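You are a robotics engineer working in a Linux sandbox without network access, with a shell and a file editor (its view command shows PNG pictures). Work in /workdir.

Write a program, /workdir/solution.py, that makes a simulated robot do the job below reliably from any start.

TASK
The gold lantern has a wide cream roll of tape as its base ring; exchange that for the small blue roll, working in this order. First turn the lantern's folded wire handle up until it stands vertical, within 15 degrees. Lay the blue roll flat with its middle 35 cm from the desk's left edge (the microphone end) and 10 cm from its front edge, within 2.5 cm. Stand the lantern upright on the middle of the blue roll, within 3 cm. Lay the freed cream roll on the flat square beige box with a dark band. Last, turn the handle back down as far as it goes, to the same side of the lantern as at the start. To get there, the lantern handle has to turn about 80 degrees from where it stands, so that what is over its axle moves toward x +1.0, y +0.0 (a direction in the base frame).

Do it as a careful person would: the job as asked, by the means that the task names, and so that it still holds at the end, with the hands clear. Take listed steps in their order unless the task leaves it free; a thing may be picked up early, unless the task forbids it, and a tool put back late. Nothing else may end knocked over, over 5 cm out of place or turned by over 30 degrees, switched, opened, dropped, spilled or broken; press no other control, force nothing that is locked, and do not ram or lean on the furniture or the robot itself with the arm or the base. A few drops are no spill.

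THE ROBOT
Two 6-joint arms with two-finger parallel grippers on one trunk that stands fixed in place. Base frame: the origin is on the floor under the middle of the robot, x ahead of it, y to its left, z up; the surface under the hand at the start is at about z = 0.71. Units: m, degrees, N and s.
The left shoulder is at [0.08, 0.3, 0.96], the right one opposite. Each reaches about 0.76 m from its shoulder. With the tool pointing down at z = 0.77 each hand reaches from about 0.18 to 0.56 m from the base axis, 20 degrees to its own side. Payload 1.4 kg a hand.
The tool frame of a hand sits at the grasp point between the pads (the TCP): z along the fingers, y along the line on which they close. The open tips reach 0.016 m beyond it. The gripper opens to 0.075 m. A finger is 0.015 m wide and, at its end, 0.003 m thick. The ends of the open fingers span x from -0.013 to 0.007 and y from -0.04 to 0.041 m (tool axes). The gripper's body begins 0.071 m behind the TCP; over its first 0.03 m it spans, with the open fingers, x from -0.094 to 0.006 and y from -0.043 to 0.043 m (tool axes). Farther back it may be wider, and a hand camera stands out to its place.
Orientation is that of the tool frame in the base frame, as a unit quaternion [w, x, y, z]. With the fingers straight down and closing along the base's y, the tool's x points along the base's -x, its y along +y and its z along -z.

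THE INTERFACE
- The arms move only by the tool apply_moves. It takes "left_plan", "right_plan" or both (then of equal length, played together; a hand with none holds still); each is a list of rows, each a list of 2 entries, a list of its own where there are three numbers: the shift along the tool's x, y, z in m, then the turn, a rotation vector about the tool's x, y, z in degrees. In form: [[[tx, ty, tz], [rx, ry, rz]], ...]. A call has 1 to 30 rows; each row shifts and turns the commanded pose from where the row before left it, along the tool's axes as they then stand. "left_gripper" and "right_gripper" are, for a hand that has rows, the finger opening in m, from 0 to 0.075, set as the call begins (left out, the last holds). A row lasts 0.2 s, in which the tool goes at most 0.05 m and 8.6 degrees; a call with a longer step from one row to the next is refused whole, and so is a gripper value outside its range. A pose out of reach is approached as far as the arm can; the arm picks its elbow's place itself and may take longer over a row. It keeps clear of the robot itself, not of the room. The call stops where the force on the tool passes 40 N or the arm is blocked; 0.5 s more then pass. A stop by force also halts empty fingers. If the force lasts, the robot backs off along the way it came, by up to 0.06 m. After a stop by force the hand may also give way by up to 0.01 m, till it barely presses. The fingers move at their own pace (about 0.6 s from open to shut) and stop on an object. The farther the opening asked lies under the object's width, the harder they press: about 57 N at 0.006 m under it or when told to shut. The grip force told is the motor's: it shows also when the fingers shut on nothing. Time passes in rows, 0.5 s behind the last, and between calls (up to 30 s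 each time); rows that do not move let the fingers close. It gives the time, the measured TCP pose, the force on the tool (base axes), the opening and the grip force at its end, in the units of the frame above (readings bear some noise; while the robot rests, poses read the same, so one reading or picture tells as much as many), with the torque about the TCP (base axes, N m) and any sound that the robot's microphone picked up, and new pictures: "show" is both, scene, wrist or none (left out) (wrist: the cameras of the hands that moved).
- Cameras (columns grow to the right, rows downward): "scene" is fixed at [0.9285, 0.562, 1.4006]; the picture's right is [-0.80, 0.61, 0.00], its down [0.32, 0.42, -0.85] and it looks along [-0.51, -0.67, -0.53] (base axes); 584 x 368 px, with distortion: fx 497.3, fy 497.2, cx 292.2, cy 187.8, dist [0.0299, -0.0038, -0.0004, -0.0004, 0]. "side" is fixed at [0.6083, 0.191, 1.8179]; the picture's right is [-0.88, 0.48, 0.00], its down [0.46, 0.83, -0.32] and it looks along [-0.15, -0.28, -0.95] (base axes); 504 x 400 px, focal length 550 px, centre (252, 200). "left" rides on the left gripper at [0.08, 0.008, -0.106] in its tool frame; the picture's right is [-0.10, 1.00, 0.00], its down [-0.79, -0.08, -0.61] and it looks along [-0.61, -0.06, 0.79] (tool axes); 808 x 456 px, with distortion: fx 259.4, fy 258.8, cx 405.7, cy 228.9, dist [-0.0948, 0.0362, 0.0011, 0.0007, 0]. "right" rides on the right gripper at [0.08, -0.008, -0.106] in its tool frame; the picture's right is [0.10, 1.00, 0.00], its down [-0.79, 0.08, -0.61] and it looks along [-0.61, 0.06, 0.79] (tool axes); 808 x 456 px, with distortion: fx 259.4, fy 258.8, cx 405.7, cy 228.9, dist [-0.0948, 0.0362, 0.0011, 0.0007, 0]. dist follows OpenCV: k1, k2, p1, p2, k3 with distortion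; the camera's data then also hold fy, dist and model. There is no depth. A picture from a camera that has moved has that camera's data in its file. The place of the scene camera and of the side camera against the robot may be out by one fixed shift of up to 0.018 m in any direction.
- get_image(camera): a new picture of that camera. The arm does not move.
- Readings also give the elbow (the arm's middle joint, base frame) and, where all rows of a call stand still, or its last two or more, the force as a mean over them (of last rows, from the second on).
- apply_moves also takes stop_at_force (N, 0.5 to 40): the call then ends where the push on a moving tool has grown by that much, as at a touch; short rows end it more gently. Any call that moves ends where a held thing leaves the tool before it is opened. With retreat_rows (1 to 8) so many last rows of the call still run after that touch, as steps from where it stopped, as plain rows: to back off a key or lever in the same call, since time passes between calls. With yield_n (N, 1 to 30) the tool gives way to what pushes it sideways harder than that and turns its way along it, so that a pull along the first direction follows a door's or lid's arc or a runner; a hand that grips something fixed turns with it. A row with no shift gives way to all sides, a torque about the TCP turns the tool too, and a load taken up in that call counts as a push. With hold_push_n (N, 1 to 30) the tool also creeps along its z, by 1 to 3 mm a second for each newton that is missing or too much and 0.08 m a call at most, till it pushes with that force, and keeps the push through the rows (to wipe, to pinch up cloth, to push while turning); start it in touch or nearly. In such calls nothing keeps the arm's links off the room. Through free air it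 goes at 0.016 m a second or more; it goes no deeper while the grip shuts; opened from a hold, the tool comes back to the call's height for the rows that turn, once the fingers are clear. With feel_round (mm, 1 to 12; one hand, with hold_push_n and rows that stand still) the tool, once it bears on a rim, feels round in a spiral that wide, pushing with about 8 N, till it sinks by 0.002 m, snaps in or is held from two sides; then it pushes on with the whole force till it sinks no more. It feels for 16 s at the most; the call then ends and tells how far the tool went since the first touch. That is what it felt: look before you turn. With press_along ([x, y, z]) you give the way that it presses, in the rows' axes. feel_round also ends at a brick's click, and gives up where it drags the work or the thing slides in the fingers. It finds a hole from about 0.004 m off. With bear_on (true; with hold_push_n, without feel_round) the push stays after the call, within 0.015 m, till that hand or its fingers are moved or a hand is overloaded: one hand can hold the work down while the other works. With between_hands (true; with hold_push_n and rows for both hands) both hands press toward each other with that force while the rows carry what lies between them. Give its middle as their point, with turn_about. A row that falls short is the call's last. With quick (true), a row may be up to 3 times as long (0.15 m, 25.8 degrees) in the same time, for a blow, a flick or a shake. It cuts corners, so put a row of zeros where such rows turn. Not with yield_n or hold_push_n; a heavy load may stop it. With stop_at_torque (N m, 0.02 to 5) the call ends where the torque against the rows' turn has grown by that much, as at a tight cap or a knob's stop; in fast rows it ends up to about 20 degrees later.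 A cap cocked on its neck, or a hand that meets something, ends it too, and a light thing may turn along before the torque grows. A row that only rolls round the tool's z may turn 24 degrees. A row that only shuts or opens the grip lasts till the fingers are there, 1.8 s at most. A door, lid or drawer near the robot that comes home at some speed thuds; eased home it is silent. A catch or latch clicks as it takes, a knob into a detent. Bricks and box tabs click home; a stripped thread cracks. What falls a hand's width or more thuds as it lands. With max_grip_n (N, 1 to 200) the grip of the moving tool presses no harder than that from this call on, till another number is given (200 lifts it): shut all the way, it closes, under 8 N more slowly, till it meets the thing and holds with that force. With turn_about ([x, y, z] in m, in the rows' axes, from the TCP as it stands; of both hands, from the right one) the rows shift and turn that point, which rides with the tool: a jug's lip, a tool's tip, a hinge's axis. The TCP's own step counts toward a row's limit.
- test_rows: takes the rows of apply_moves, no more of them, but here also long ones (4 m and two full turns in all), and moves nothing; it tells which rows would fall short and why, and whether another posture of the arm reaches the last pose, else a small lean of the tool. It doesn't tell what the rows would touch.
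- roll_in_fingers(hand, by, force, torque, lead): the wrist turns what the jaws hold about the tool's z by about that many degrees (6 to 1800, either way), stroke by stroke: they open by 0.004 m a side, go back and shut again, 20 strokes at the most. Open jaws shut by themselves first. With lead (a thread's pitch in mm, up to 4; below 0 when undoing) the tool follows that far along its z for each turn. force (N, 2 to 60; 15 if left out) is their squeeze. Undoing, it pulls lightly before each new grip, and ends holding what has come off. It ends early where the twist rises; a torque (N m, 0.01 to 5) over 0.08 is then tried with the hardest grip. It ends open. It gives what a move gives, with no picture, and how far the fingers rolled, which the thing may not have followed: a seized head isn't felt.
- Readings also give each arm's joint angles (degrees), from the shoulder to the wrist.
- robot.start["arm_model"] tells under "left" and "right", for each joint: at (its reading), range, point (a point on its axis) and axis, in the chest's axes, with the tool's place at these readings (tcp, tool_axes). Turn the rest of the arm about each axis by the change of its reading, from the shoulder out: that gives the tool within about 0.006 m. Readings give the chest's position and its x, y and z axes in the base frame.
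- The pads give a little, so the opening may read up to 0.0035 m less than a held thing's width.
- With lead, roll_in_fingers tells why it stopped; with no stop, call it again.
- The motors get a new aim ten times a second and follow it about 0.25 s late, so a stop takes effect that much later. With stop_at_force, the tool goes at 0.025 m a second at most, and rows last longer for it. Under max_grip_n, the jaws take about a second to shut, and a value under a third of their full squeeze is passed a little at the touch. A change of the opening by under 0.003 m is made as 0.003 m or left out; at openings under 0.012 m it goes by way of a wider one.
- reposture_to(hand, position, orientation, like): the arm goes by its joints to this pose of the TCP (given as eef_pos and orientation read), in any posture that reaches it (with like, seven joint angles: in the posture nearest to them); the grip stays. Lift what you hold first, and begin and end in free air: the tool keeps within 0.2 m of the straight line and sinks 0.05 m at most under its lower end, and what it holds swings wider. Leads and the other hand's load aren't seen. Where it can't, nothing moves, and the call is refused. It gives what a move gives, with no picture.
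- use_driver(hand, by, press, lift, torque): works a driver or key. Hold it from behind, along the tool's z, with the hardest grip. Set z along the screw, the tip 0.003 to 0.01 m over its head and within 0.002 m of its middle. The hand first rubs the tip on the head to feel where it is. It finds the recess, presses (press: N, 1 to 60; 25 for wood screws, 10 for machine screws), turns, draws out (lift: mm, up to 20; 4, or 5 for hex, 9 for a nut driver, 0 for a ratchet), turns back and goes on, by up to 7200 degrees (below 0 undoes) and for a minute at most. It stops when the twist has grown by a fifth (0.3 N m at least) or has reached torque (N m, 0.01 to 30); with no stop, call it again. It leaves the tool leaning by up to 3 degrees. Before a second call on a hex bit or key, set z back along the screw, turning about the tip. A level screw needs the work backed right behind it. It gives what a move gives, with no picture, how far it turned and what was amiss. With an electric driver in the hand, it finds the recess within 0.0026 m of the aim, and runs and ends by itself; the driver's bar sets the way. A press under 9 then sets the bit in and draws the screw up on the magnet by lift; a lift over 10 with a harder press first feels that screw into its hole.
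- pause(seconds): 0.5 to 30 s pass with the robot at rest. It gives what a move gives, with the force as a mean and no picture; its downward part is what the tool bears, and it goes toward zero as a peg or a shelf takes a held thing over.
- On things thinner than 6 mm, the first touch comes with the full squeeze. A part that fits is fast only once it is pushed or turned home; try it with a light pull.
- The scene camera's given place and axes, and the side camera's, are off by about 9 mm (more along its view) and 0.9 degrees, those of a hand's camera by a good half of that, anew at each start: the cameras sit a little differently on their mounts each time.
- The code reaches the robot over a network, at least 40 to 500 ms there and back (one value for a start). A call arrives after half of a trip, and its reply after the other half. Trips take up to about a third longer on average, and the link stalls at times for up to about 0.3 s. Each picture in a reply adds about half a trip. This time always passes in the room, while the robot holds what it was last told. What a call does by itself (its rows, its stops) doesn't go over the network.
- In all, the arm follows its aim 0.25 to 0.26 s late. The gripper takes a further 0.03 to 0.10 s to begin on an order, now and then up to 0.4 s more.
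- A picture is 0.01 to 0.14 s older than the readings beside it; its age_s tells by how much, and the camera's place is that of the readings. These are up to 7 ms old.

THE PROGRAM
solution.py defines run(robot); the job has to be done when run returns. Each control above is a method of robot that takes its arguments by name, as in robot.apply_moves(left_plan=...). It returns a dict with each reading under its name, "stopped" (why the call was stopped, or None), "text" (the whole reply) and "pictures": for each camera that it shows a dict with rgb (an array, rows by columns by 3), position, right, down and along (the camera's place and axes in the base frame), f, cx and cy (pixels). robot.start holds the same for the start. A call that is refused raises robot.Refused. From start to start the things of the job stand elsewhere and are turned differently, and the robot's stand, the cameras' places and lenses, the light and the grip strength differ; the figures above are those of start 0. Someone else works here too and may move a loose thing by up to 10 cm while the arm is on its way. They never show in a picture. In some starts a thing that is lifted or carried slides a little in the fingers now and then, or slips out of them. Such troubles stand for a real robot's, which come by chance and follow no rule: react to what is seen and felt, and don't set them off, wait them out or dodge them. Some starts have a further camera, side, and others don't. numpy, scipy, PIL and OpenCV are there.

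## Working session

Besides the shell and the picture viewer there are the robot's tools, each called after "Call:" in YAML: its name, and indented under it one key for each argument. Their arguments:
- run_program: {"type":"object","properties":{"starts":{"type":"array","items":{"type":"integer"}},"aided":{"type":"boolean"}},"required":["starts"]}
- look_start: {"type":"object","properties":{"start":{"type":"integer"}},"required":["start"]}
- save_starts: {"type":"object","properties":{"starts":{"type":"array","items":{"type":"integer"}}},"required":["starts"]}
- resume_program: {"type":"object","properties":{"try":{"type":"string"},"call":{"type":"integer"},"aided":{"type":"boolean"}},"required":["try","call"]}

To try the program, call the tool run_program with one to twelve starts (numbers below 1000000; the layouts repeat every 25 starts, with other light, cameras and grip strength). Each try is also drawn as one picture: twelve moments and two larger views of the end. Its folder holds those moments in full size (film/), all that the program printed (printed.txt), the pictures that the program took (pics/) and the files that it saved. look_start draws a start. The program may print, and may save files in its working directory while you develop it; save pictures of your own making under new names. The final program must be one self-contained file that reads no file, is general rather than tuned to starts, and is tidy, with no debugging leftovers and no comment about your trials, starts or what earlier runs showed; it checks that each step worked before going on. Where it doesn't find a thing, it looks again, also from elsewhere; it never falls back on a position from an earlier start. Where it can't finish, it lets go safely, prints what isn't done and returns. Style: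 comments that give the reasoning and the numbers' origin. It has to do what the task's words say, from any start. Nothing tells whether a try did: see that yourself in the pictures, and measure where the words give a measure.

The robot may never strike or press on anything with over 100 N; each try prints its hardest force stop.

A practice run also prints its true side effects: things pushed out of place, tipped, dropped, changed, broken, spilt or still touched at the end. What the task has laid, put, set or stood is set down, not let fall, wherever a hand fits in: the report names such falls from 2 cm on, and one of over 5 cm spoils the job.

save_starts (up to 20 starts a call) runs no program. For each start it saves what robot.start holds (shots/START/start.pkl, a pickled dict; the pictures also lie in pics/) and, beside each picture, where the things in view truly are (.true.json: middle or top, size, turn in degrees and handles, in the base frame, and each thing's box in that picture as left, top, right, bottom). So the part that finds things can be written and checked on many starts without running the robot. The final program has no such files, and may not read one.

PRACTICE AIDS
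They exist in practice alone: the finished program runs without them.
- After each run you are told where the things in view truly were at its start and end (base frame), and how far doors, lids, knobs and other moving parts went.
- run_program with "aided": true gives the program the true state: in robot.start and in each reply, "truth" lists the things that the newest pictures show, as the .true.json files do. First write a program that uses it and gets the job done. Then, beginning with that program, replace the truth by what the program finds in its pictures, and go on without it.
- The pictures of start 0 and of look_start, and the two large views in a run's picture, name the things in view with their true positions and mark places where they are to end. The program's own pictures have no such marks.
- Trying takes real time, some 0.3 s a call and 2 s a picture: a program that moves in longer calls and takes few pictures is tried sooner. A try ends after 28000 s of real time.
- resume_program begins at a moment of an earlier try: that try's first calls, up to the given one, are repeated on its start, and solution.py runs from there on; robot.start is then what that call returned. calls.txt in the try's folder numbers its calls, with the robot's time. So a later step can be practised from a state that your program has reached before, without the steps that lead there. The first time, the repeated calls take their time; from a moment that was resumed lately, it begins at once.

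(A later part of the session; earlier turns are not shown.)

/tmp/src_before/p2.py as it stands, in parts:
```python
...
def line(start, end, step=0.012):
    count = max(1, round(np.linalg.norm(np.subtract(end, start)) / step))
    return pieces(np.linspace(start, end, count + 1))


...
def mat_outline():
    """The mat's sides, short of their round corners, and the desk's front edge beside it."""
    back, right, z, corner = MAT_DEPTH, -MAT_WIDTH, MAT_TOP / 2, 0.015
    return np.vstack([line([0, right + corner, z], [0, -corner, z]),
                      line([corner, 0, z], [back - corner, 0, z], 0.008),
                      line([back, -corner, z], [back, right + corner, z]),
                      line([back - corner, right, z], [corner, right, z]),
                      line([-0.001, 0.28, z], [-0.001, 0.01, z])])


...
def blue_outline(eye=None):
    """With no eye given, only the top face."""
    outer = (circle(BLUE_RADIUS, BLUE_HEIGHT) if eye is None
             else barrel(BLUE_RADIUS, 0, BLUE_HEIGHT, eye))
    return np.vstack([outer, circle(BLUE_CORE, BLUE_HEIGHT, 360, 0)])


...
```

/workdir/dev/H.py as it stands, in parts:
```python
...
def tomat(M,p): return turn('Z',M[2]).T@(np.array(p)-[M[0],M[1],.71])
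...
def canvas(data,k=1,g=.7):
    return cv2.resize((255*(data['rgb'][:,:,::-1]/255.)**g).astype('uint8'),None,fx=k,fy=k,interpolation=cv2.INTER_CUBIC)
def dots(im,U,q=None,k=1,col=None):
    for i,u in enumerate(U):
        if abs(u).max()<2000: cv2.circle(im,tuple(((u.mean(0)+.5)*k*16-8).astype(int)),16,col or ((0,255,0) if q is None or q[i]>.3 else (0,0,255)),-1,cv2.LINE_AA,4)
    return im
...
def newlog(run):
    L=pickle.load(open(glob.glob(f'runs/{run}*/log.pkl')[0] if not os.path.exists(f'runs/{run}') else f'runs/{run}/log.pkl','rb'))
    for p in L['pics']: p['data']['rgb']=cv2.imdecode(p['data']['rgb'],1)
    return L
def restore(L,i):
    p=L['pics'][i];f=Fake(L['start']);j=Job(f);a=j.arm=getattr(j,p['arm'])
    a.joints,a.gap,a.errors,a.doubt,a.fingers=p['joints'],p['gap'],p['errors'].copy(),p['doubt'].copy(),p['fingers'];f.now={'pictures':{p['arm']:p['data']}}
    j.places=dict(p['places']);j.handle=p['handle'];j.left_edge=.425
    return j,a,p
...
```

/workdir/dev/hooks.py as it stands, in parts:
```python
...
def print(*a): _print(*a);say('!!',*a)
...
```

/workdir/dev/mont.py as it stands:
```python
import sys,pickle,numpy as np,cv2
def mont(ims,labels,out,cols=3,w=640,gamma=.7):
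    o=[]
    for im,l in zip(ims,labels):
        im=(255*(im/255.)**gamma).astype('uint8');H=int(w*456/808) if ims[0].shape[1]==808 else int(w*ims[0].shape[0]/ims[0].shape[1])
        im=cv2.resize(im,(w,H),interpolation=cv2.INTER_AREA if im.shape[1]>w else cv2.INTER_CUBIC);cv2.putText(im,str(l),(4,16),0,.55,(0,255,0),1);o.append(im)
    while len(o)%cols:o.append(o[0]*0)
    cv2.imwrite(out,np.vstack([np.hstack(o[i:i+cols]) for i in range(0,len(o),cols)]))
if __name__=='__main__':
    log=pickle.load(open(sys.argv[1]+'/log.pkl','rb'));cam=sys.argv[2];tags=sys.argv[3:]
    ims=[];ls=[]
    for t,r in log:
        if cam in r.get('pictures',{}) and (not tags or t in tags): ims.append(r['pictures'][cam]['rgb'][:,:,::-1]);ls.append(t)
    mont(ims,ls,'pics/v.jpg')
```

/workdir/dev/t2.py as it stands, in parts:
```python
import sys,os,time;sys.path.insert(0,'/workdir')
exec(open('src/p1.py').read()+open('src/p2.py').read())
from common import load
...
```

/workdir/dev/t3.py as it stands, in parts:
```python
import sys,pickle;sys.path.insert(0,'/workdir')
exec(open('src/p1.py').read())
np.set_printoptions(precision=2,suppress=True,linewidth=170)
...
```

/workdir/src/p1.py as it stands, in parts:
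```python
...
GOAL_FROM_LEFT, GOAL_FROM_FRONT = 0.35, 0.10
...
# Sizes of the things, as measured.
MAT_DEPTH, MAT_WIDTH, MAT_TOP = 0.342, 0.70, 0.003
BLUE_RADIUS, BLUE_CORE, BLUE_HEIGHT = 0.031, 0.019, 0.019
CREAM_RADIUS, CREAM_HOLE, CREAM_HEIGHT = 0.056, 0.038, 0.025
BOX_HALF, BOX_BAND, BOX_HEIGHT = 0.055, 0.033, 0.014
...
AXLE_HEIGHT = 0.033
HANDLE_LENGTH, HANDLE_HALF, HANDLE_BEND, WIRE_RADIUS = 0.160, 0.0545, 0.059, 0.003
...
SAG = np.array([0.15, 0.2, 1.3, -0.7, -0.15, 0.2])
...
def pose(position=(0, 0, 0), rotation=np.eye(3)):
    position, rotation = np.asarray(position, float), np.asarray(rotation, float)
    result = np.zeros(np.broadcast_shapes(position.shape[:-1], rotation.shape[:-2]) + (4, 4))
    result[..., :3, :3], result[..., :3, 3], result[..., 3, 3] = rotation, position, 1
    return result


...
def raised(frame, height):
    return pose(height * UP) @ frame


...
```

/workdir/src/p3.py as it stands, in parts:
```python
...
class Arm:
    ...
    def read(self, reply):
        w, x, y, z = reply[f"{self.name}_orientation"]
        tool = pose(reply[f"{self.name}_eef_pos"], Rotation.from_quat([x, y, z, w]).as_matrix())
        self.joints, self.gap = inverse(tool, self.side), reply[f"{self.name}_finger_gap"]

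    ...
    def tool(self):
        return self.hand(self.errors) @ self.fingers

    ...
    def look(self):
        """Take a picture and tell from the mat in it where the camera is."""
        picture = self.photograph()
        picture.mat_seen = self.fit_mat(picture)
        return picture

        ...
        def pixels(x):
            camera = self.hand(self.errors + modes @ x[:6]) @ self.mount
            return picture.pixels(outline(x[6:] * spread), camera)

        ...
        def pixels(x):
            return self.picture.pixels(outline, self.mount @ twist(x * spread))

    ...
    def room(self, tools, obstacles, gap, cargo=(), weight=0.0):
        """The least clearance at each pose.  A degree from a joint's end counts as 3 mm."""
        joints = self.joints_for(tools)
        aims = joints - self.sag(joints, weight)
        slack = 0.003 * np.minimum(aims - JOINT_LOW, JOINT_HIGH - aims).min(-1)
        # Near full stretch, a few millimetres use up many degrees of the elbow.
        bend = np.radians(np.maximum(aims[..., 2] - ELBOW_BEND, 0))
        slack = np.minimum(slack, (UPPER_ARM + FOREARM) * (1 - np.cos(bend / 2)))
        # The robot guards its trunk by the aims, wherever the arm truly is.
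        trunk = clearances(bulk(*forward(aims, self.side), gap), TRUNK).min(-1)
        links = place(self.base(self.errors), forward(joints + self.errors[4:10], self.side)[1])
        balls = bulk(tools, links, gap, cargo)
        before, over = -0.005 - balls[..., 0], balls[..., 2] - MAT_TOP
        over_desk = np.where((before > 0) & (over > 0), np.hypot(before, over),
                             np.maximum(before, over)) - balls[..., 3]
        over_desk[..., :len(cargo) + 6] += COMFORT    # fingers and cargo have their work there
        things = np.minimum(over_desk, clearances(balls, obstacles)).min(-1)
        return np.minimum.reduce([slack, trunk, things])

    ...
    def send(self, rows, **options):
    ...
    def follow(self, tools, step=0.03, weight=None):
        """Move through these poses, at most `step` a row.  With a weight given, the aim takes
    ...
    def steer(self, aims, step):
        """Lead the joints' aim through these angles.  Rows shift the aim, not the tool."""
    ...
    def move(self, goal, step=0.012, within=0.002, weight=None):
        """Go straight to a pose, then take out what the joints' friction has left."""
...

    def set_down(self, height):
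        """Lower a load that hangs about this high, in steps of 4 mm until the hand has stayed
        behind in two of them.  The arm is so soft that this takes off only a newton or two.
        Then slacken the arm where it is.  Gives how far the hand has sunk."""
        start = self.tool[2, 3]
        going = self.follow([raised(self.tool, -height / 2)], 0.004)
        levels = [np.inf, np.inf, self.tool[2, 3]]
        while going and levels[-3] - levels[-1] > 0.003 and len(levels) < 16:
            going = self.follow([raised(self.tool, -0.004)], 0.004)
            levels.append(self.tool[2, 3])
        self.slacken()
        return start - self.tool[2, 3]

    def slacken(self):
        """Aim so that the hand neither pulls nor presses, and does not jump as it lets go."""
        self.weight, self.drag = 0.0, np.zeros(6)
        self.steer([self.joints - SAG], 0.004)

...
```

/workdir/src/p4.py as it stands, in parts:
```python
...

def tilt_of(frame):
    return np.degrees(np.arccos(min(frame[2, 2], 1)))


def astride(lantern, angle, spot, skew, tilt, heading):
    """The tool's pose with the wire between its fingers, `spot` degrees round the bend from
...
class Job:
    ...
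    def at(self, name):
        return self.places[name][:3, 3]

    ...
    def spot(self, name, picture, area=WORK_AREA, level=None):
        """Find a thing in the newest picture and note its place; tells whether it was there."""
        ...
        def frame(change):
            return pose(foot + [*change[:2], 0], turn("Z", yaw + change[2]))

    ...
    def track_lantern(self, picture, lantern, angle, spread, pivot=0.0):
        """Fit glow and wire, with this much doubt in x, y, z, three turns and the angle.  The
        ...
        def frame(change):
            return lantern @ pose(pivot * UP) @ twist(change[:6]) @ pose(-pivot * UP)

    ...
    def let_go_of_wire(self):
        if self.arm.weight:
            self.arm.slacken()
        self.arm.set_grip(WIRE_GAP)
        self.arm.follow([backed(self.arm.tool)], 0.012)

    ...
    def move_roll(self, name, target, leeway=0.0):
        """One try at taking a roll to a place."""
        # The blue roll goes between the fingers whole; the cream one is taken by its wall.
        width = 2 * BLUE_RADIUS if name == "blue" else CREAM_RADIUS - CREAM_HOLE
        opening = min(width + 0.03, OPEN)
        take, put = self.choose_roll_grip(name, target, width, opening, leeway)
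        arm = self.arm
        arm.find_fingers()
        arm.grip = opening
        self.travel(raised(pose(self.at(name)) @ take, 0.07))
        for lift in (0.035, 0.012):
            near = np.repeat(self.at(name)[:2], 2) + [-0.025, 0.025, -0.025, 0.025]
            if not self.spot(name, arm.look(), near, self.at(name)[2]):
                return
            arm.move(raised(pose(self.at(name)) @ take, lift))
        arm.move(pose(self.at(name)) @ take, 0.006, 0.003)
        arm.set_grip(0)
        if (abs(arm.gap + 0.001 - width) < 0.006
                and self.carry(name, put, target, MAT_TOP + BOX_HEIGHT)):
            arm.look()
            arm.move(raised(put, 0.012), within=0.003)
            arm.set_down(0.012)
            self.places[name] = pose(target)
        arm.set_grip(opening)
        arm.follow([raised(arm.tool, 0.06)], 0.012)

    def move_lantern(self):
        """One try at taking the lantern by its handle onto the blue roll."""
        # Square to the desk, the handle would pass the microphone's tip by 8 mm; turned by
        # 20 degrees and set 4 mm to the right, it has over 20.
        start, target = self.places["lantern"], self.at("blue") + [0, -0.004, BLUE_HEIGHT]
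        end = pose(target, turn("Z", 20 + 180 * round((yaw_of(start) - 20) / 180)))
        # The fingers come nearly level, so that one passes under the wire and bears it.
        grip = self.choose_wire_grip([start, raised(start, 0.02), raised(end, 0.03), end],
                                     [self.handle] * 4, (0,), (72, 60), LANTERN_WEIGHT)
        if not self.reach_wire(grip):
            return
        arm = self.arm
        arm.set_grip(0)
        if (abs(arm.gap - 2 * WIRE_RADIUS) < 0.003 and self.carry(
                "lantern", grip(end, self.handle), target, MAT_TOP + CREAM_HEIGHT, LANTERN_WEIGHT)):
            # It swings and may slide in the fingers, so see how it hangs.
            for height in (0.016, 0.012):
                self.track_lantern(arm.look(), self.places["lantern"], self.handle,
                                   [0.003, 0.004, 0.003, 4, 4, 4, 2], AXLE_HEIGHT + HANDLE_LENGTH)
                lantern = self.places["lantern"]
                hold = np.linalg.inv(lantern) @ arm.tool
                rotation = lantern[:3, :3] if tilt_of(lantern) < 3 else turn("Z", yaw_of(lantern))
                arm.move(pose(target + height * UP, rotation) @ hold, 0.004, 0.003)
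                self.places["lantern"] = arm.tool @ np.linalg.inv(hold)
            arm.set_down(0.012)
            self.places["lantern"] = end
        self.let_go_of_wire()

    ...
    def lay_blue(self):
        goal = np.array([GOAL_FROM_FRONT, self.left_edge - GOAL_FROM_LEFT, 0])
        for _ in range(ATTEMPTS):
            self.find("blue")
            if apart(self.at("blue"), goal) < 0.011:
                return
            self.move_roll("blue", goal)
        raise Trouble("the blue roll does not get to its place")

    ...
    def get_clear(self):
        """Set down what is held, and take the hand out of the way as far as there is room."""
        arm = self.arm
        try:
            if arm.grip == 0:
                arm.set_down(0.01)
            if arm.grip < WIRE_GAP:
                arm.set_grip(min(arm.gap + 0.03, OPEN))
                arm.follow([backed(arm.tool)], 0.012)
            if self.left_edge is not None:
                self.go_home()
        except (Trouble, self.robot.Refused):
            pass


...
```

```bash
cd /workdir && for s in 4 6 8 7; do echo "== $s"; grep -E "!!|END|FAIL|False" runs/013_start$s/log.txt | cut -c1-160; done; for s in 4 6; do sed -n '/>move_lantern/,/^=/p' runs/013_start$s/log.txt | cut -c1-175; done
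```

```text
== 4
  !! moved masking tape [1 0 -4] call 131
END bl[94 73 0] cr[248 -392 17] bo[242 -392 3] la[99 76 19] yaw31 h80.0 left_edge [0.425 0.844 2.   ] calls 156 pics 32 cpu 17
== 6
END bl[97 73 0] cr[233 -362 17] bo[230 -363 3] la[97 73 19] yaw14 h80.0 left_edge [0.423 0.85  2.   ] calls 149 pics 32 cpu 19
== 8
  spot box False 0.47 sup 0.29 
  !! moved insulating tape [0 1 -6] call 54
END bl[102 67 0] cr[244 -182 17] bo[252 -191 3] la[114 65 19] yaw30 h80.0 left_edge [0.419 0.841 3.   ] calls 181 pics 36 cpu 20
== 7
  spot lantern False 0.82 sup 0.54 
  !! moved insulating tape [0 -1 -4] call 77
END bl[96 73 0] cr[219 -256 17] bo[214 -257 3] la[102 72 19] yaw20 h80.0 left_edge [0.421 0.836 2.   ] calls 158 pics 32 cpu 21
>move_lantern #83 t126.4
  fingers 11 0.67 [2 0 2] [0.1 0.2 0.1]
  route to [74 -123 231] room [70 32 32] dev [0] cpu 0.0
  pic17 r mat 23 jump[0 -3 -3][0.3 0.2 0. ] tcp[71 -120 226] q[ 29.  12. 148. -50.  25. 100.]
  lantern [112 -127 25] err[5 1 -3] tilt 0.4 yaw -0.8 h -1.3 sup [0.46 0.32 0.22] 0.77/0.59 true t0 y0 h-1.4
  move [99 -123 224] miss [2 5 3 2 4] 
  pic18 r mat 21 jump[0 0 0][0.1 0.1 0. ] tcp[98 -124 220] q[ 27.  16. 143. -48.  27. 101.]
  lantern [112 -128 25] err[5 0 -3] tilt 0.3 yaw -1.9 h -1.7 sup [0.35 0.29 0.24] 0.77/0.59 true t0 y0 h-1.4
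  move [123 -125 216] miss [2 2 2] 
  grip 0 gap 0.0059 bl[95 73 0] cr[108 -128 3] bo[242 -392 3] la[112 -135 30]t3 yaw9 h-2.3
  move [124 -123 234] miss [7 2] 
  route to [108 79 231] room [48 48 52] dev [0] cpu 0.0
  pic19 r mat 10 jump[-2 -1 -1][ 0.4 -0.2  0.1] tcp[110 80 238] q[ 43.  33. 111. -36.  22. 100.]
  lantern [109 61 49] err[3 0 3] tilt 4.0 yaw 30.2 h -2.4 sup [0.53 0.37 0.19] 0.77/0.59 true t4 y30 h-2.3
  move [112 80 224] miss [9 2] 
  pic20 r mat 13 jump[0 -1 0][0.1 0.1 0. ] tcp[112 83 224] q[ 43.  35. 111. -37.  21. 104.]
  lantern [101 75 35] err[4 0 3] tilt 0.1 yaw 30.3 h -2.6 sup [0.57 0.38 0.21] 0.77/0.59 true t1 y30 h-2.3
  move [112 81 220] miss [4 1] 
  down [11] [239 236 239 225 223 219 213 211 211] then [209] bl[95 73 1] cr[108 -128 3] bo[242 -392 3] la[100 76 19] yaw30 h-2.0
  grip 0.045 gap 0.0449 bl[95 73 0] cr[108 -128 3] bo[242 -392 3] la[100 76 19] yaw30 h-1.9
= [  0.014   0.    -35.     72.      0.    -90.   ] bl[95 73 0] cr[108 -128 3] bo[242 -392 3] la[100 76 19] yaw30 h-1.9
>move_lantern #80 t153.0
  fingers 11 0.79 [-3 1 2] [0.3 0.3 0. ]
  route to [69 -131 237] room [70 33 33] dev [0] cpu 0.0
  pic17 r mat 49 jump[0 0 -1][ 0.1 -0.2 -0. ] tcp[68 -130 235] q[ 38.  13. 141. -40.  39. -76.]
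  lantern [110 -127 29] err[3 1 1] tilt 0.7 yaw -2.6 h -1.8 sup [0.47 0.3  0.28] 0.76/0.67 true t0 y0 h-2.1
  move [98 -131 228] miss [3 3 2 2 1] 
  pic18 r mat 35 jump[-1 0 0][-0.2 -0.2  0.1] tcp[99 -129 227] q[ 35.  19. 135. -42.  37. -77.]
  lantern [111 -128 28] err[4 0 0] tilt 0.6 yaw -0.7 h -3.2 sup [0.54 0.23 0.3 ] 0.76/0.67 true t0 y0 h-2.1
  move [126 -133 220] miss [1] 
  grip 0 gap 0.0063 bl[97 73 0] cr[108 -128 3] bo[230 -363 3] la[111 -126 30]t2 yaw-6 h-3.2
  move [127 -135 233] miss [5 1] 
  route to [114 72 232] room [67 41 41] dev [0] cpu 0.0
  pic19 r mat 24 jump[0 0 0][ 0.1 -0.1 -0.1] tcp[116 75 239] q[ 50.  34. 109. -34.  31. -81.]
  lantern [102 92 47] err[6 2 4] tilt 4.4 yaw 21.0 h -3.2 sup [0.59 0.47 0.11] 0.76/0.67 true t4 y15 h-3.2
  move [112 69 227] miss [8 1] 
  pic20 r mat 34 jump[1 0 1][-0.   0.1 -0. ] tcp[113 70 228] q[ 51.  35. 110. -34.  32. -84.]
  lantern [100 72 35] err[6 2 4] tilt 0.3 yaw 16.2 h -4.0 sup [0.57 0.4  0.22] 0.76/0.67 true t0 y15 h-3.2
  move [113 69 224] miss [1] 
  down [10] [220 237 232 239 228 225 218 216 216] then [214] bl[97 73 0] cr[108 -128 3] bo[230 -363 3] la[97 73 19] yaw14 h-2.6
  grip 0.045 gap 0.0452 bl[97 73 0] cr[108 -128 3] bo[230 -363 3] la[97 73 19] yaw14 h-2.6
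= [  0.014   0.    -35.     72.      0.     90.   ] bl[97 73 0] cr[108 -128 3] bo[230 -363 3] la[97 73 19] yaw14 h-2.6
```

```bash
cd /workdir && grep -h -A2 "^ *down" runs/01[13]_start*/log.txt | grep -v "^--" | grep -v "^=" | cut -c1-150 | head -70; grep -B3 "spot lantern False" runs/013_start7/log.txt | cut -c1-170
```

```text
  down [7] [31 19 43 47 27 21 20 18 17] then [21] bl[104 79 3]t1 cr[108 -128 3] bo[231 -366 3] la[108 -128 28] yaw0 h-2.2
  grip 0.075 gap 0.075 bl[103 79 0] cr[108 -128 3] bo[231 -366 3] la[108 -128 28] yaw0 h-2.2
  down [6] [42 36 21 25 25 19 16 16 15] then [18] bl[100 77 2]t1 cr[108 -128 3] bo[231 -366 3] la[108 -128 28] yaw0 h-2.2
  grip 0.075 gap 0.0748 bl[100 77 0] cr[108 -128 3] bo[231 -366 3] la[108 -128 28] yaw0 h-2.2
  down [14] [232 221 220 216 212 209 205 203 202] then [202] bl[100 77 0] cr[108 -128 3] bo[231 -366 3] la[107 77 19] yaw20 h-1.5
  grip 0.045 gap 0.0447 bl[100 77 0] cr[108 -128 3] bo[231 -366 3] la[107 77 19] yaw20 h-1.4
  down [11] [40 48 45 48 43 40 37 36 36] then [37] bl[100 77 0] cr[234 -364 18]t1 bo[231 -366 3] la[107 77 19] yaw20 h-1.4
  grip 0.048 gap 0.0479 bl[100 77 0] cr[234 -364 17] bo[231 -366 3] la[107 77 19] yaw20 h-1.4
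  down [2] [30 20 39 47 48 27 25 24 24] then [25] bl[104 79 1] cr[108 -128 3] bo[142 -277 3] la[109 -128 28] yaw0 h-0.6
  !! moved insulating tape [3 -5 -1] call 49
  grip 0.075 gap 0.075 bl[107 74 0] cr[108 -128 3] bo[142 -277 3] la[109 -128 28] yaw0 h-0.6
  down [11] [217 228 235 223 219 216 211 209 208] then [207] bl[107 74 1]t1 cr[108 -128 3] bo[142 -277 3] la[118 62 20]t1 yaw19 h-0.5
  grip 0.045 gap 0.0446 bl[106 76 0] cr[108 -128 3] bo[142 -277 3] la[118 62 19] yaw19 h-0.4
  down [12] [231 216 212 208 207 204 201 201 201] then [200] bl[106 76 1]t1 cr[108 -128 3] bo[142 -277 3] la[110 70 20]t1 yaw20 h-0.3
  grip 0.045 gap 0.0446 bl[106 77 0] cr[108 -128 3] bo[142 -277 3] la[111 69 19] yaw19 h-0.3
  down [12] [23 41 48 41 48 46 39 37 37] then [37] bl[106 77 0] cr[142 -275 18] bo[142 -277 3] la[111 69 19] yaw19 h-0.3
  grip 0.048 gap 0.0477 bl[106 77 0] cr[142 -275 17] bo[142 -277 3] la[111 69 19] yaw19 h-0.3
  down [7] [31 18 41 49 26 22 18 16 16] then [19] bl[107 80 3]t1 cr[108 -128 3] bo[216 -319 3] la[109 -128 28] yaw0 h-0.5
  grip 0.075 gap 0.0749 bl[106 79 0] cr[108 -128 3] bo[216 -319 3] la[109 -128 28] yaw0 h-0.5
  down [9] [43 33 22 26 23 21 17 15 15] then [18] bl[101 75 3]t1 cr[108 -128 3] bo[216 -319 3] la[109 -128 28] yaw0 h-0.5
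  grip 0.075 gap 0.0746 bl[102 77 0] cr[108 -128 3] bo[216 -319 3] la[109 -128 28] yaw0 h-0.5
  down [13] [236 224 221 217 214 214 210 210 209] then [208] bl[102 77 1] cr[108 -128 3] bo[216 -319 3] la[120 80 19]t1 yaw19 h3.2
  grip 0.045 gap 0.0447 bl[102 77 0] cr[108 -128 3] bo[216 -319 3] la[119 80 19] yaw19 h3.2
  down [11] [228 223 221 221 210 212 206 206 203] then [201] bl[102 77 1] cr[108 -128 3] bo[216 -319 3] la[104 76 19] yaw20 h3.7
  grip 0.045 gap 0.0445 bl[102 77 0] cr[108 -128 3] bo[216 -319 3] la[104 76 19] yaw20 h3.6
  down [7] [33 23 43 48 46 47 42 40 40] then [40] bl[102 77 0] cr[219 -316 20]t2 bo[216 -319 3] la[104 76 19] yaw20 h3.6
  grip 0.048 gap 0.0476 bl[102 77 0] cr[219 -316 17] bo[216 -319 3] la[104 76 19] yaw20 h3.6
  down [11] [43 47 25 29 27 23 17 17 17] then [18] bl[105 82 1]t1 cr[108 -128 3] bo[242 -392 3] la[109 -128 28] yaw0 h-1.0
  grip 0.075 gap 0.075 bl[105 81 0] cr[108 -128 3] bo[242 -392 3] la[109 -128 28] yaw0 h-1.0
  down [9] [20 34 47 41 35 25 18 17 16] then [17] bl[94 73 1]t1 cr[108 -128 3] bo[242 -392 3] la[109 -128 28] yaw0 h-1.0
  grip 0.075 gap 0.0749 bl[94 73 0] cr[108 -128 3] bo[242 -392 3] la[109 -128 28] yaw0 h-1.0
  down [9] [19 41 45 48 27 21 19 18 17] then [19] bl[104 78 1] cr[108 -128 3] bo[230 -363 3] la[108 -128 28] yaw0 h-1.9
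  grip 0.075 gap 0.0747 bl[104 78 0] cr[108 -128 3] bo[230 -363 3] la[108 -128 28] yaw0 h-1.9
  down [4] [29 42 48 29 22 22 19 18 17] then [18] bl[100 67 1]t1 cr[108 -128 3] bo[252 -191 3] la[108 -128 28] yaw0 h-1.5
  grip 0.075 gap 0.0749 bl[100 66 0] cr[108 -128 3] bo[252 -191 3] la[108 -128 28] yaw0 h-1.5
  down [10] [222 220 213 214 214 211 207 206 205] then [204] bl[100 66 1] cr[108 -128 3] bo[252 -191 3] la[109 62 20]t1 yaw21 h0.1
  grip 0.045 gap 0.0443 bl[100 67 0] cr[108 -128 3] bo[252 -191 3] la[109 62 19] yaw21 h0.1
  down [13] [43 48 27 29 25 20 17 16 16] then [16] bl[106 80 1] cr[108 -128 3] bo[242 -392 3] la[108 -128 28] yaw0 h-1.4
  grip 0.075 gap 0.0747 bl[106 80 0] cr[108 -128 3] bo[242 -392 3] la[108 -128 28] yaw0 h-1.4
  down [10] [50 43 37 27 26 22 16 16 15] then [17] bl[95 73 1] cr[108 -128 3] bo[242 -392 3] la[108 -128 28] yaw0 h-1.4
  grip 0.075 gap 0.0749 bl[95 73 0] cr[108 -128 3] bo[242 -392 3] la[108 -128 28] yaw0 h-1.4
  down [11] [239 236 239 225 223 219 213 211 211] then [209] bl[95 73 1] cr[108 -128 3] bo[242 -392 3] la[100 76 19] yaw30 h-2.0
  grip 0.045 gap 0.0449 bl[95 73 0] cr[108 -128 3] bo[242 -392 3] la[100 76 19] yaw30 h-1.9
  down [7] [33 22 41 47 45 47 41 39 39] then [40] bl[95 73 0] cr[247 -392 21]t4 bo[242 -392 3] la[100 76 19] yaw30 h-1.9
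  !! moved masking tape [1 0 -4] call 131
  grip 0.048 gap 0.0484 bl[95 73 0] cr[248 -392 17] bo[242 -392 3] la[100 76 19] yaw30 h-1.9
  down [5] [54 32 19 42 48 28 23 22 21] then [23] bl[105 76 2] cr[108 -128 3] bo[230 -363 3] la[108 -128 28] yaw0 h-2.1
  grip 0.075 gap 0.0747 bl[105 76 0] cr[108 -128 3] bo[230 -363 3] la[108 -128 28] yaw0 h-2.1
  down [10] [50 41 33 28 23 20 17 17 17] then [18] bl[97 73 2]t2 cr[108 -128 3] bo[230 -363 3] la[108 -128 28] yaw0 h-2.1
  grip 0.075 gap 0.075 bl[97 73 0] cr[108 -128 3] bo[230 -363 3] la[108 -128 28] yaw0 h-2.1
  down [10] [220 237 232 239 228 225 218 216 216] then [214] bl[97 73 0] cr[108 -128 3] bo[230 -363 3] la[97 73 19] yaw14 h-2.6
  grip 0.045 gap 0.0452 bl[97 73 0] cr[108 -128 3] bo[230 -363 3] la[97 73 19] yaw14 h-2.6
  down [11] [42 46 46 48 44 41 37 37 36] then [37] bl[97 73 0] cr[233 -362 18] bo[230 -363 3] la[97 73 19] yaw14 h-2.6
  grip 0.048 gap 0.0478 bl[97 73 0] cr[233 -362 17] bo[230 -363 3] la[97 73 19] yaw14 h-2.6
  down [9] [31 20 45 49 29 24 19 17 17] then [19] bl[105 75 3]t1 cr[108 -128 3] bo[214 -257 3] la[109 -128 28] yaw-1 h-1.7
  grip 0.075 gap 0.0748 bl[105 75 0] cr[108 -128 3] bo[214 -257 3] la[109 -128 28] yaw-1 h-1.7
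  down [6] [49 44 34 25 26 23 18 16 16] then [19] bl[98 74 4] cr[108 -128 3] bo[214 -257 3] la[109 -128 28] yaw-1 h-1.7
  !! moved insulating tape [0 -1 -4] call 77
  grip 0.075 gap 0.0748 bl[98 73 0] cr[108 -128 3] bo[214 -257 3] la[109 -128 28] yaw-1 h-1.7
  down [15] [238 228 227 224 218 215 211 211 211] then [210] bl[98 74 0] cr[108 -128 3] bo[214 -257 3] la[104 71 19] yaw15 h-2.3
  grip 0.045 gap 0.0456 bl[98 74 0] cr[108 -128 3] bo[214 -257 3] la[104 71 19] yaw15 h-2.3
  down [11] [42 48 46 48 43 40 37 37 37] then [37] bl[98 74 0] cr[219 -256 18] bo[214 -257 3] la[104 71 19] yaw15 h-2.3
  grip 0.048 gap 0.0478 bl[98 74 0] cr[219 -256 17] bo[214 -257 3] la[104 71 19] yaw15 h-2.3
  down [3] [21 36 44 50 51 30 23 22 21] then [27] bl[107 69 6]t1 cr[108 -128 3] bo[252 -191 3] la[108 -128 28] yaw0 h-1.0
  !! moved insulating tape [0 1 -6] call 54
  grip 0.075 gap 0.0749 bl[107 71 0] cr[108 -128 3] bo[252 -191 3] la[108 -128 28] yaw0 h-1.0
  down [12] [39 26 31 27 22 22 16 16 17] then [19] bl[102 67 3]t1 cr[108 -128 3] bo[252 -191 3] la[108 -128 28] yaw0 h-1.0
  grip 0.075 gap 0.0749 bl[102 67 0] cr[108 -128 3] bo[252 -191 3] la[108 -128 28] yaw0 h-1.0
  down [15] [218 222 221 216 212 212 208 207 207] then [206] bl[102 67 1] cr[108 -128 3] bo[252 -191 3] la[115 66 19] yaw30 h0.9
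  grip 0.045 gap 0.045 bl[102 67 0] cr[108 -128 3] bo[252 -191 3] la[115 66 19] yaw30 h0.9
>survey #0 t0
  mat True [105, 105, 105, 105, 105, 105, 105, 26] [0.37 0.35 0.34 0.32 0.32 0.31 0.3  0.3 ] [ 0.304  0.011 -0.    -0.865] [0.292 0.008 0.   ]
  spot lantern False 0.82 sup 0.54 
```

```bash
cd /workdir && for s in 4 7 6; do sed -n '/>move_roll blue/,/>move_lantern/p' runs/013_start$s/log.txt | head -24 | grep -v "route\|fingers" | cut -c1-130; done
```

```text
>move_roll blue #32 t50.8
  pic8 r mat 48 jump[-1 1 0][-0.2 -0.1  0.4] tcp[74 -249 88] q[  2.  25. 126.  -7. -18. -21.]
  spot blue True 0.63 sup 0.32 [77 -247 3] err[-1 6 0]
  move [73 -250 55] miss [3 2 2 3 2] 
  pic9 r mat 41 jump[-1 -1 0][-0.  -0.   0.1] tcp[75 -250 54] q[  2.  32. 126. -13. -18. -21.]
  spot blue True 0.59 sup 0.35 [77 -247 3] err[-1 6 0]
  move [73 -249 32] miss [2] 
  move [73 -249 20] miss [1] 
  grip 0 gap 0.0607 bl[79 -254 4] cr[108 -128 3] bo[242 -392 3] la[108 -128 28] yaw0 h-1.4
  move [73 -251 45] miss [3] 
  pic10 r mat 50 jump[8 -5 1][-0.1 -0.1 -0.7] tcp[97 69 42] q[40. 57. 79.  5. -7. -6.]
  move [97 72 29] miss [5 4 2] 
  down [13] [43 48 27 29 25 20 17 16 16] then [16] bl[106 80 1] cr[108 -128 3] bo[242 -392 3] la[108 -128 28] yaw0 h-1.4
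  grip 0.075 gap 0.0747 bl[106 80 0] cr[108 -128 3] bo[242 -392 3] la[108 -128 28] yaw0 h-1.4
= [ 0.024 40.     0.    30.    50.     0.   ] bl[106 80 0] cr[108 -128 3] bo[242 -392 3] la[108 -128 28] yaw0 h-1.4
>find blue #54 t89.5
  pic11 r mat 63 jump[-2 -5 0][ 0.3  0.7 -0.1] tcp[-10 73 143] q[54. 44. 74. 43. 23. 51.]
  spot blue True 0.86 sup 0.25 [109 83 0] err[3 3 0]
>move_roll blue #56 t92.3
>move_roll blue #33 t54.3
  pic8 r mat 41 jump[1 0 1][-0.1  0.   0.1] tcp[58 -256 85] q[ 12.   7. 154. -18.   7.  10.]
  spot blue True 0.62 sup 0.32 [60 -254 3] err[-1 5 0]
  move [56 -254 55] miss [1 1 3 3 2] 
  pic9 r mat 44 jump[-2 0 1][-0.1 -0.   0. ] tcp[58 -254 54] q[ 13.  16. 157. -31.   8.  10.]
  spot blue True 0.61 sup 0.44 [61 -255 3] err[0 4 0]
  move [56 -255 32] miss [3 2 1] 
  move [56 -255 20] miss [2] 
  grip 0 gap 0.0608 bl[61 -258 4] cr[108 -128 3] bo[214 -257 3] la[109 -128 28] yaw-1 h-1.7
  move [58 -253 46] miss [2] 
  pic10 r mat 49 jump[7 -7 0][ 0.3 -0.  -0.4] tcp[99 64 44] q[ 47.  45. 104.  -7.  -2.  -1.]
  move [97 68 29] miss [6 2] 
  down [9] [31 20 45 49 29 24 19 17 17] then [19] bl[105 75 3]t1 cr[108 -128 3] bo[214 -257 3] la[109 -128 28] yaw-1 h-1.7
  grip 0.075 gap 0.0748 bl[105 75 0] cr[108 -128 3] bo[214 -257 3] la[109 -128 28] yaw-1 h-1.7
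= [ 0.024 40.     0.     0.    50.     0.   ] bl[105 75 0] cr[108 -128 3] bo[214 -257 3] la[109 -128 28] yaw-1 h-1.7
>find blue #56 t95.8
  pic11 r mat 68 jump[-9 -2 2][0.4 0.2 0.1] tcp[38 68 165] q[54. 44. 67. 62. 12. 54.]
  spot blue True 0.85 sup 0.25 [111 77 0] err[6 2 0]
>move_roll blue #58 t100.5
>move_roll blue #32 t61.8
  pic8 r mat 33 jump[3 0 1][-0.  -0.   0.2] tcp[60 -377 86] q[-20.  26. 126.  -9. -11. -18.]
  spot blue True 0.57 sup 0.36 [66 -374 3] err[0 7 0]
  move [62 -374 55] miss [1 5 2 3 2] 
  pic9 r mat 34 jump[0 -2 0][-0.4 -0.   0.2] tcp[61 -375 54] q[-20.  32. 127. -16. -11. -18.]
  spot blue True 0.58 sup 0.46 [66 -376 3] err[0 5 0]
  move [62 -376 32] miss [0] 
  move [62 -376 20] miss [1] 
  grip 0 gap 0.0607 bl[66 -381 3] cr[108 -128 3] bo[230 -363 3] la[108 -128 28] yaw0 h-2.1
  move [62 -377 45] miss [3] 
  pic10 r mat 54 jump[10 -3 -1][ 0.2 -0.2 -0.6] tcp[94 64 43] q[ 36.  51.  91.  -1.  -7. -12.]
  move [97 70 29] miss [3 2] 
  down [5] [54 32 19 42 48 28 23 22 21] then [23] bl[105 76 2] cr[108 -128 3] bo[230 -363 3] la[108 -128 28] yaw0 h-2.1
  grip 0.075 gap 0.0747 bl[105 76 0] cr[108 -128 3] bo[230 -363 3] la[108 -128 28] yaw0 h-2.1
= [ 0.024 40.     0.     0.    50.     0.   ] bl[105 76 0] cr[108 -128 3] bo[230 -363 3] la[108 -128 28] yaw0 h-2.1
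>find blue #52 t107.0
  pic11 r mat 34 jump[-5 -4 0][-0.1 -0.2  0.5] tcp[33 67 166] q[42. 52. 53. 64. 11. 40.]
  spot blue True 0.77 sup 0.32 [112 80 0] err[7 4 0]
>move_roll blue #54 t111.2
```

```bash
cd /workdir && cat > dev/t25.py <<'EOF'
from H import *
ims=[]
for run in('013_start4','013_start7','013_start6','013_start8','011_start1','011_start2'):
    L=newlog(run)
    for i,p in enumerate(L['pics']):
        if 'move_roll' in p['stack'] and p['gap']<.07 and p['gap']>.05:
            j,a,p=restore(L,i);before=a.tool;held=np.linalg.inv(before)@j.places['blue'];pic=a.look();bel=(a.tool@held)[:3,3]
            near=np.repeat(bel[:2],2)+[-.025,.025,-.025,.025]
            ok=j.spot('blue',pic,near,bel[2]);tr=tomat(L['M'],p['T']['insulating tape']['centre'])-[0,0,.0095]
            print(run,i,'pre',(before@held)[:3,3]*1e3-tr*1e3,'bel',(bel-tr)*1e3,ok,(j.at('blue')-tr)*1e3,round(pic.mat_seen))
            if len(ims)<2 and i<13:
                im=canvas(p['data']);dots(im,pic.pixels(mat_outline()));dots(im,pic.pixels(blue_outline()+tr),col=(0,0,255));ims.append(im)
cv2.imwrite('pics/v.png',np.vstack(ims))
EOF
python3 dev/t25.py
```

```text
013_start4 10 pre [-0.667  7.314  5.072] bel [ 0.016 -0.246 -0.286] True [ 2.577 -1.473 -0.286] 50
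013_start4 14 pre [1.899 4.731 1.556] bel [ 3.885  3.382 -2.547] False [1.899 4.731 1.556] 47
013_start7 10 pre [-0.866  6.462  4.394] bel [ 1.028 -1.744 -0.238] True [ 2.65  -1.85  -0.238] 49
013_start7 14 pre [1.182 3.702 0.563] bel [ 2.717  3.054 -3.273] False [1.182 3.702 0.563] 44
013_start6 10 pre [ 3.629  7.006 10.718] bel [ 0.593 -1.003  5.52 ] False [ 3.629  7.006 10.718] 54
013_start6 14 pre [-0.534  4.539  0.659] bel [ 0.219  2.801 -2.388] False [-0.534  4.539  0.659] 50
013_start8 11 pre [-0.158  3.044  2.38 ] bel [-0.212  1.128  3.39 ] False [-0.158  3.044  2.38 ] 44
013_start8 15 pre [ 4.565 -0.207  3.081] bel [4.528 2.504 0.121] False [ 4.565 -0.207  3.081] 47
011_start1 10 pre [1.263 6.688 6.761] bel [ 0.308 -0.347  0.876] True [ -5.781 -10.553   0.876] 51
011_start1 14 pre [-2.37   1.315  0.783] bel [-0.738  0.233 -3.116] True [ 3.897  4.22  -3.116] 51
011_start2 10 pre [2.057 6.737 5.937] bel [ 1.452 -0.918  1.252] True [ 0.278 -4.011  1.252] 52
011_start2 14 pre [0.193 3.739 1.4  ] bel [ 1.847  3.162 -2.508] True [ 2.754 -0.011 -2.508] 51
```

View /workdir/pics/v.png

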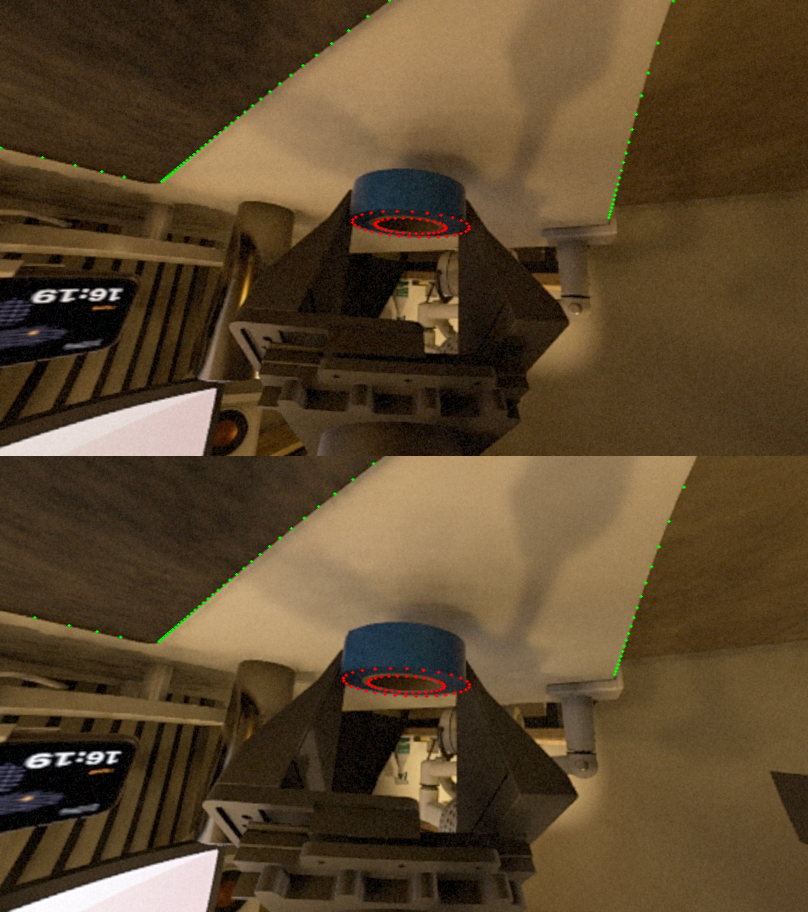

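```bash
cd /workdir && python3 - <<'EOF'
def sub(path, old, new):
    s=open(path).read(); assert s.count(old)==1,(path,old,s.count(old)); open(path,'w').write(s.replace(old,new))
p='src/p3.py'
s=open(p).read()
a=s.index("    def set_down(")
s=s[:a]+'''    def set_down(self, goal):
        """Lower a load that should touch at this pose, in steps of 4 mm until the hand has
        stayed behind in two of them.  The arm is so soft that this presses with a newton or
        two.  Gives how far below the goal that was."""
        going = self.follow([raised(goal, 0.006)], 0.004)
        heights = [np.inf, np.inf, self.tool[2, 3] - goal[2, 3]]
        while going and heights[-3] - heights[-1] > 0.003 and len(heights) < 16:
            going = self.follow([raised(goal, heights[-1] - 0.004)], 0.004)
            heights.append(self.tool[2, 3] - goal[2, 3])
        return -heights[-1]

    def set_grip(self, opening):
        if self.weight:     # first stop pulling, or the hand would jump as it lets go
            self.weight, self.drag = 0.0, np.zeros(6)
            self.steer([self.joints - SAG], 0.004)
        self.grip = opening
        self.send([[[0, 0, 0], [0, 0, 0]]] * 4)


'''
open(p,'w').write(s)
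sub(p,"before, over = -0.005 - balls[..., 0]","before, over = DESK_FRONT - 0.003 - balls[..., 0]")
sub('src/p1.py',"MAT_DEPTH, MAT_WIDTH, MAT_TOP = 0.342, 0.70, 0.003\n","MAT_DEPTH, MAT_WIDTH, MAT_TOP = 0.342, 0.70, 0.003\nDESK_FRONT = -0.002     # the mat lies along the desk's front edge\n")
sub('src/p2.py',"line([-0.001, 0.28, z], [-0.001, 0.01, z])","line([DESK_FRONT, 0.28, 0], [DESK_FRONT, 0.01, 0])")
p='src/p4.py'
sub(p,"""        if self.arm.weight:
            self.arm.slacken()
""","")
sub(p,"            arm.set_down(0.012)\n            self.places[name] = pose(target)","            arm.set_down(put)\n            self.places[name] = pose(target)")
sub(p,"                arm.set_down(0.01)\n","                arm.set_down(raised(arm.tool, -0.008))\n")
sub(p,"np.array([GOAL_FROM_FRONT, self","np.array([DESK_FRONT + GOAL_FROM_FRONT, self")
sub(p,"goal) < 0.011:","goal) < 0.013:")
s=open(p).read()
a=s.index("            # It swings and may slide");b=s.index("            self.places[\"lantern\"] = end")
s=s[:a]+'''            # The grip twists it a little and it may slide, so see how it hangs.
            for height in (0.016, 0.012):
                self.track_lantern(arm.look(), self.places["lantern"], self.handle,
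                                   [0.003, 0.004, 0.003, 4, 4, 5, 2], AXLE_HEIGHT + HANDLE_LENGTH)
                hold = np.linalg.inv(self.places["lantern"]) @ arm.tool
                arm.move(raised(end @ hold, height), 0.004, 0.003)
                self.places["lantern"] = arm.tool @ np.linalg.inv(hold)
            arm.set_down(end @ hold)
'''+s[b:]
open(p,'w').write(s)
sub(p,'''def tilt_of(frame):
    return np.degrees(np.arccos(min(frame[2, 2], 1)))


''','')
EOF
dev/build.sh 0
```

```text
1340 solution.py
```

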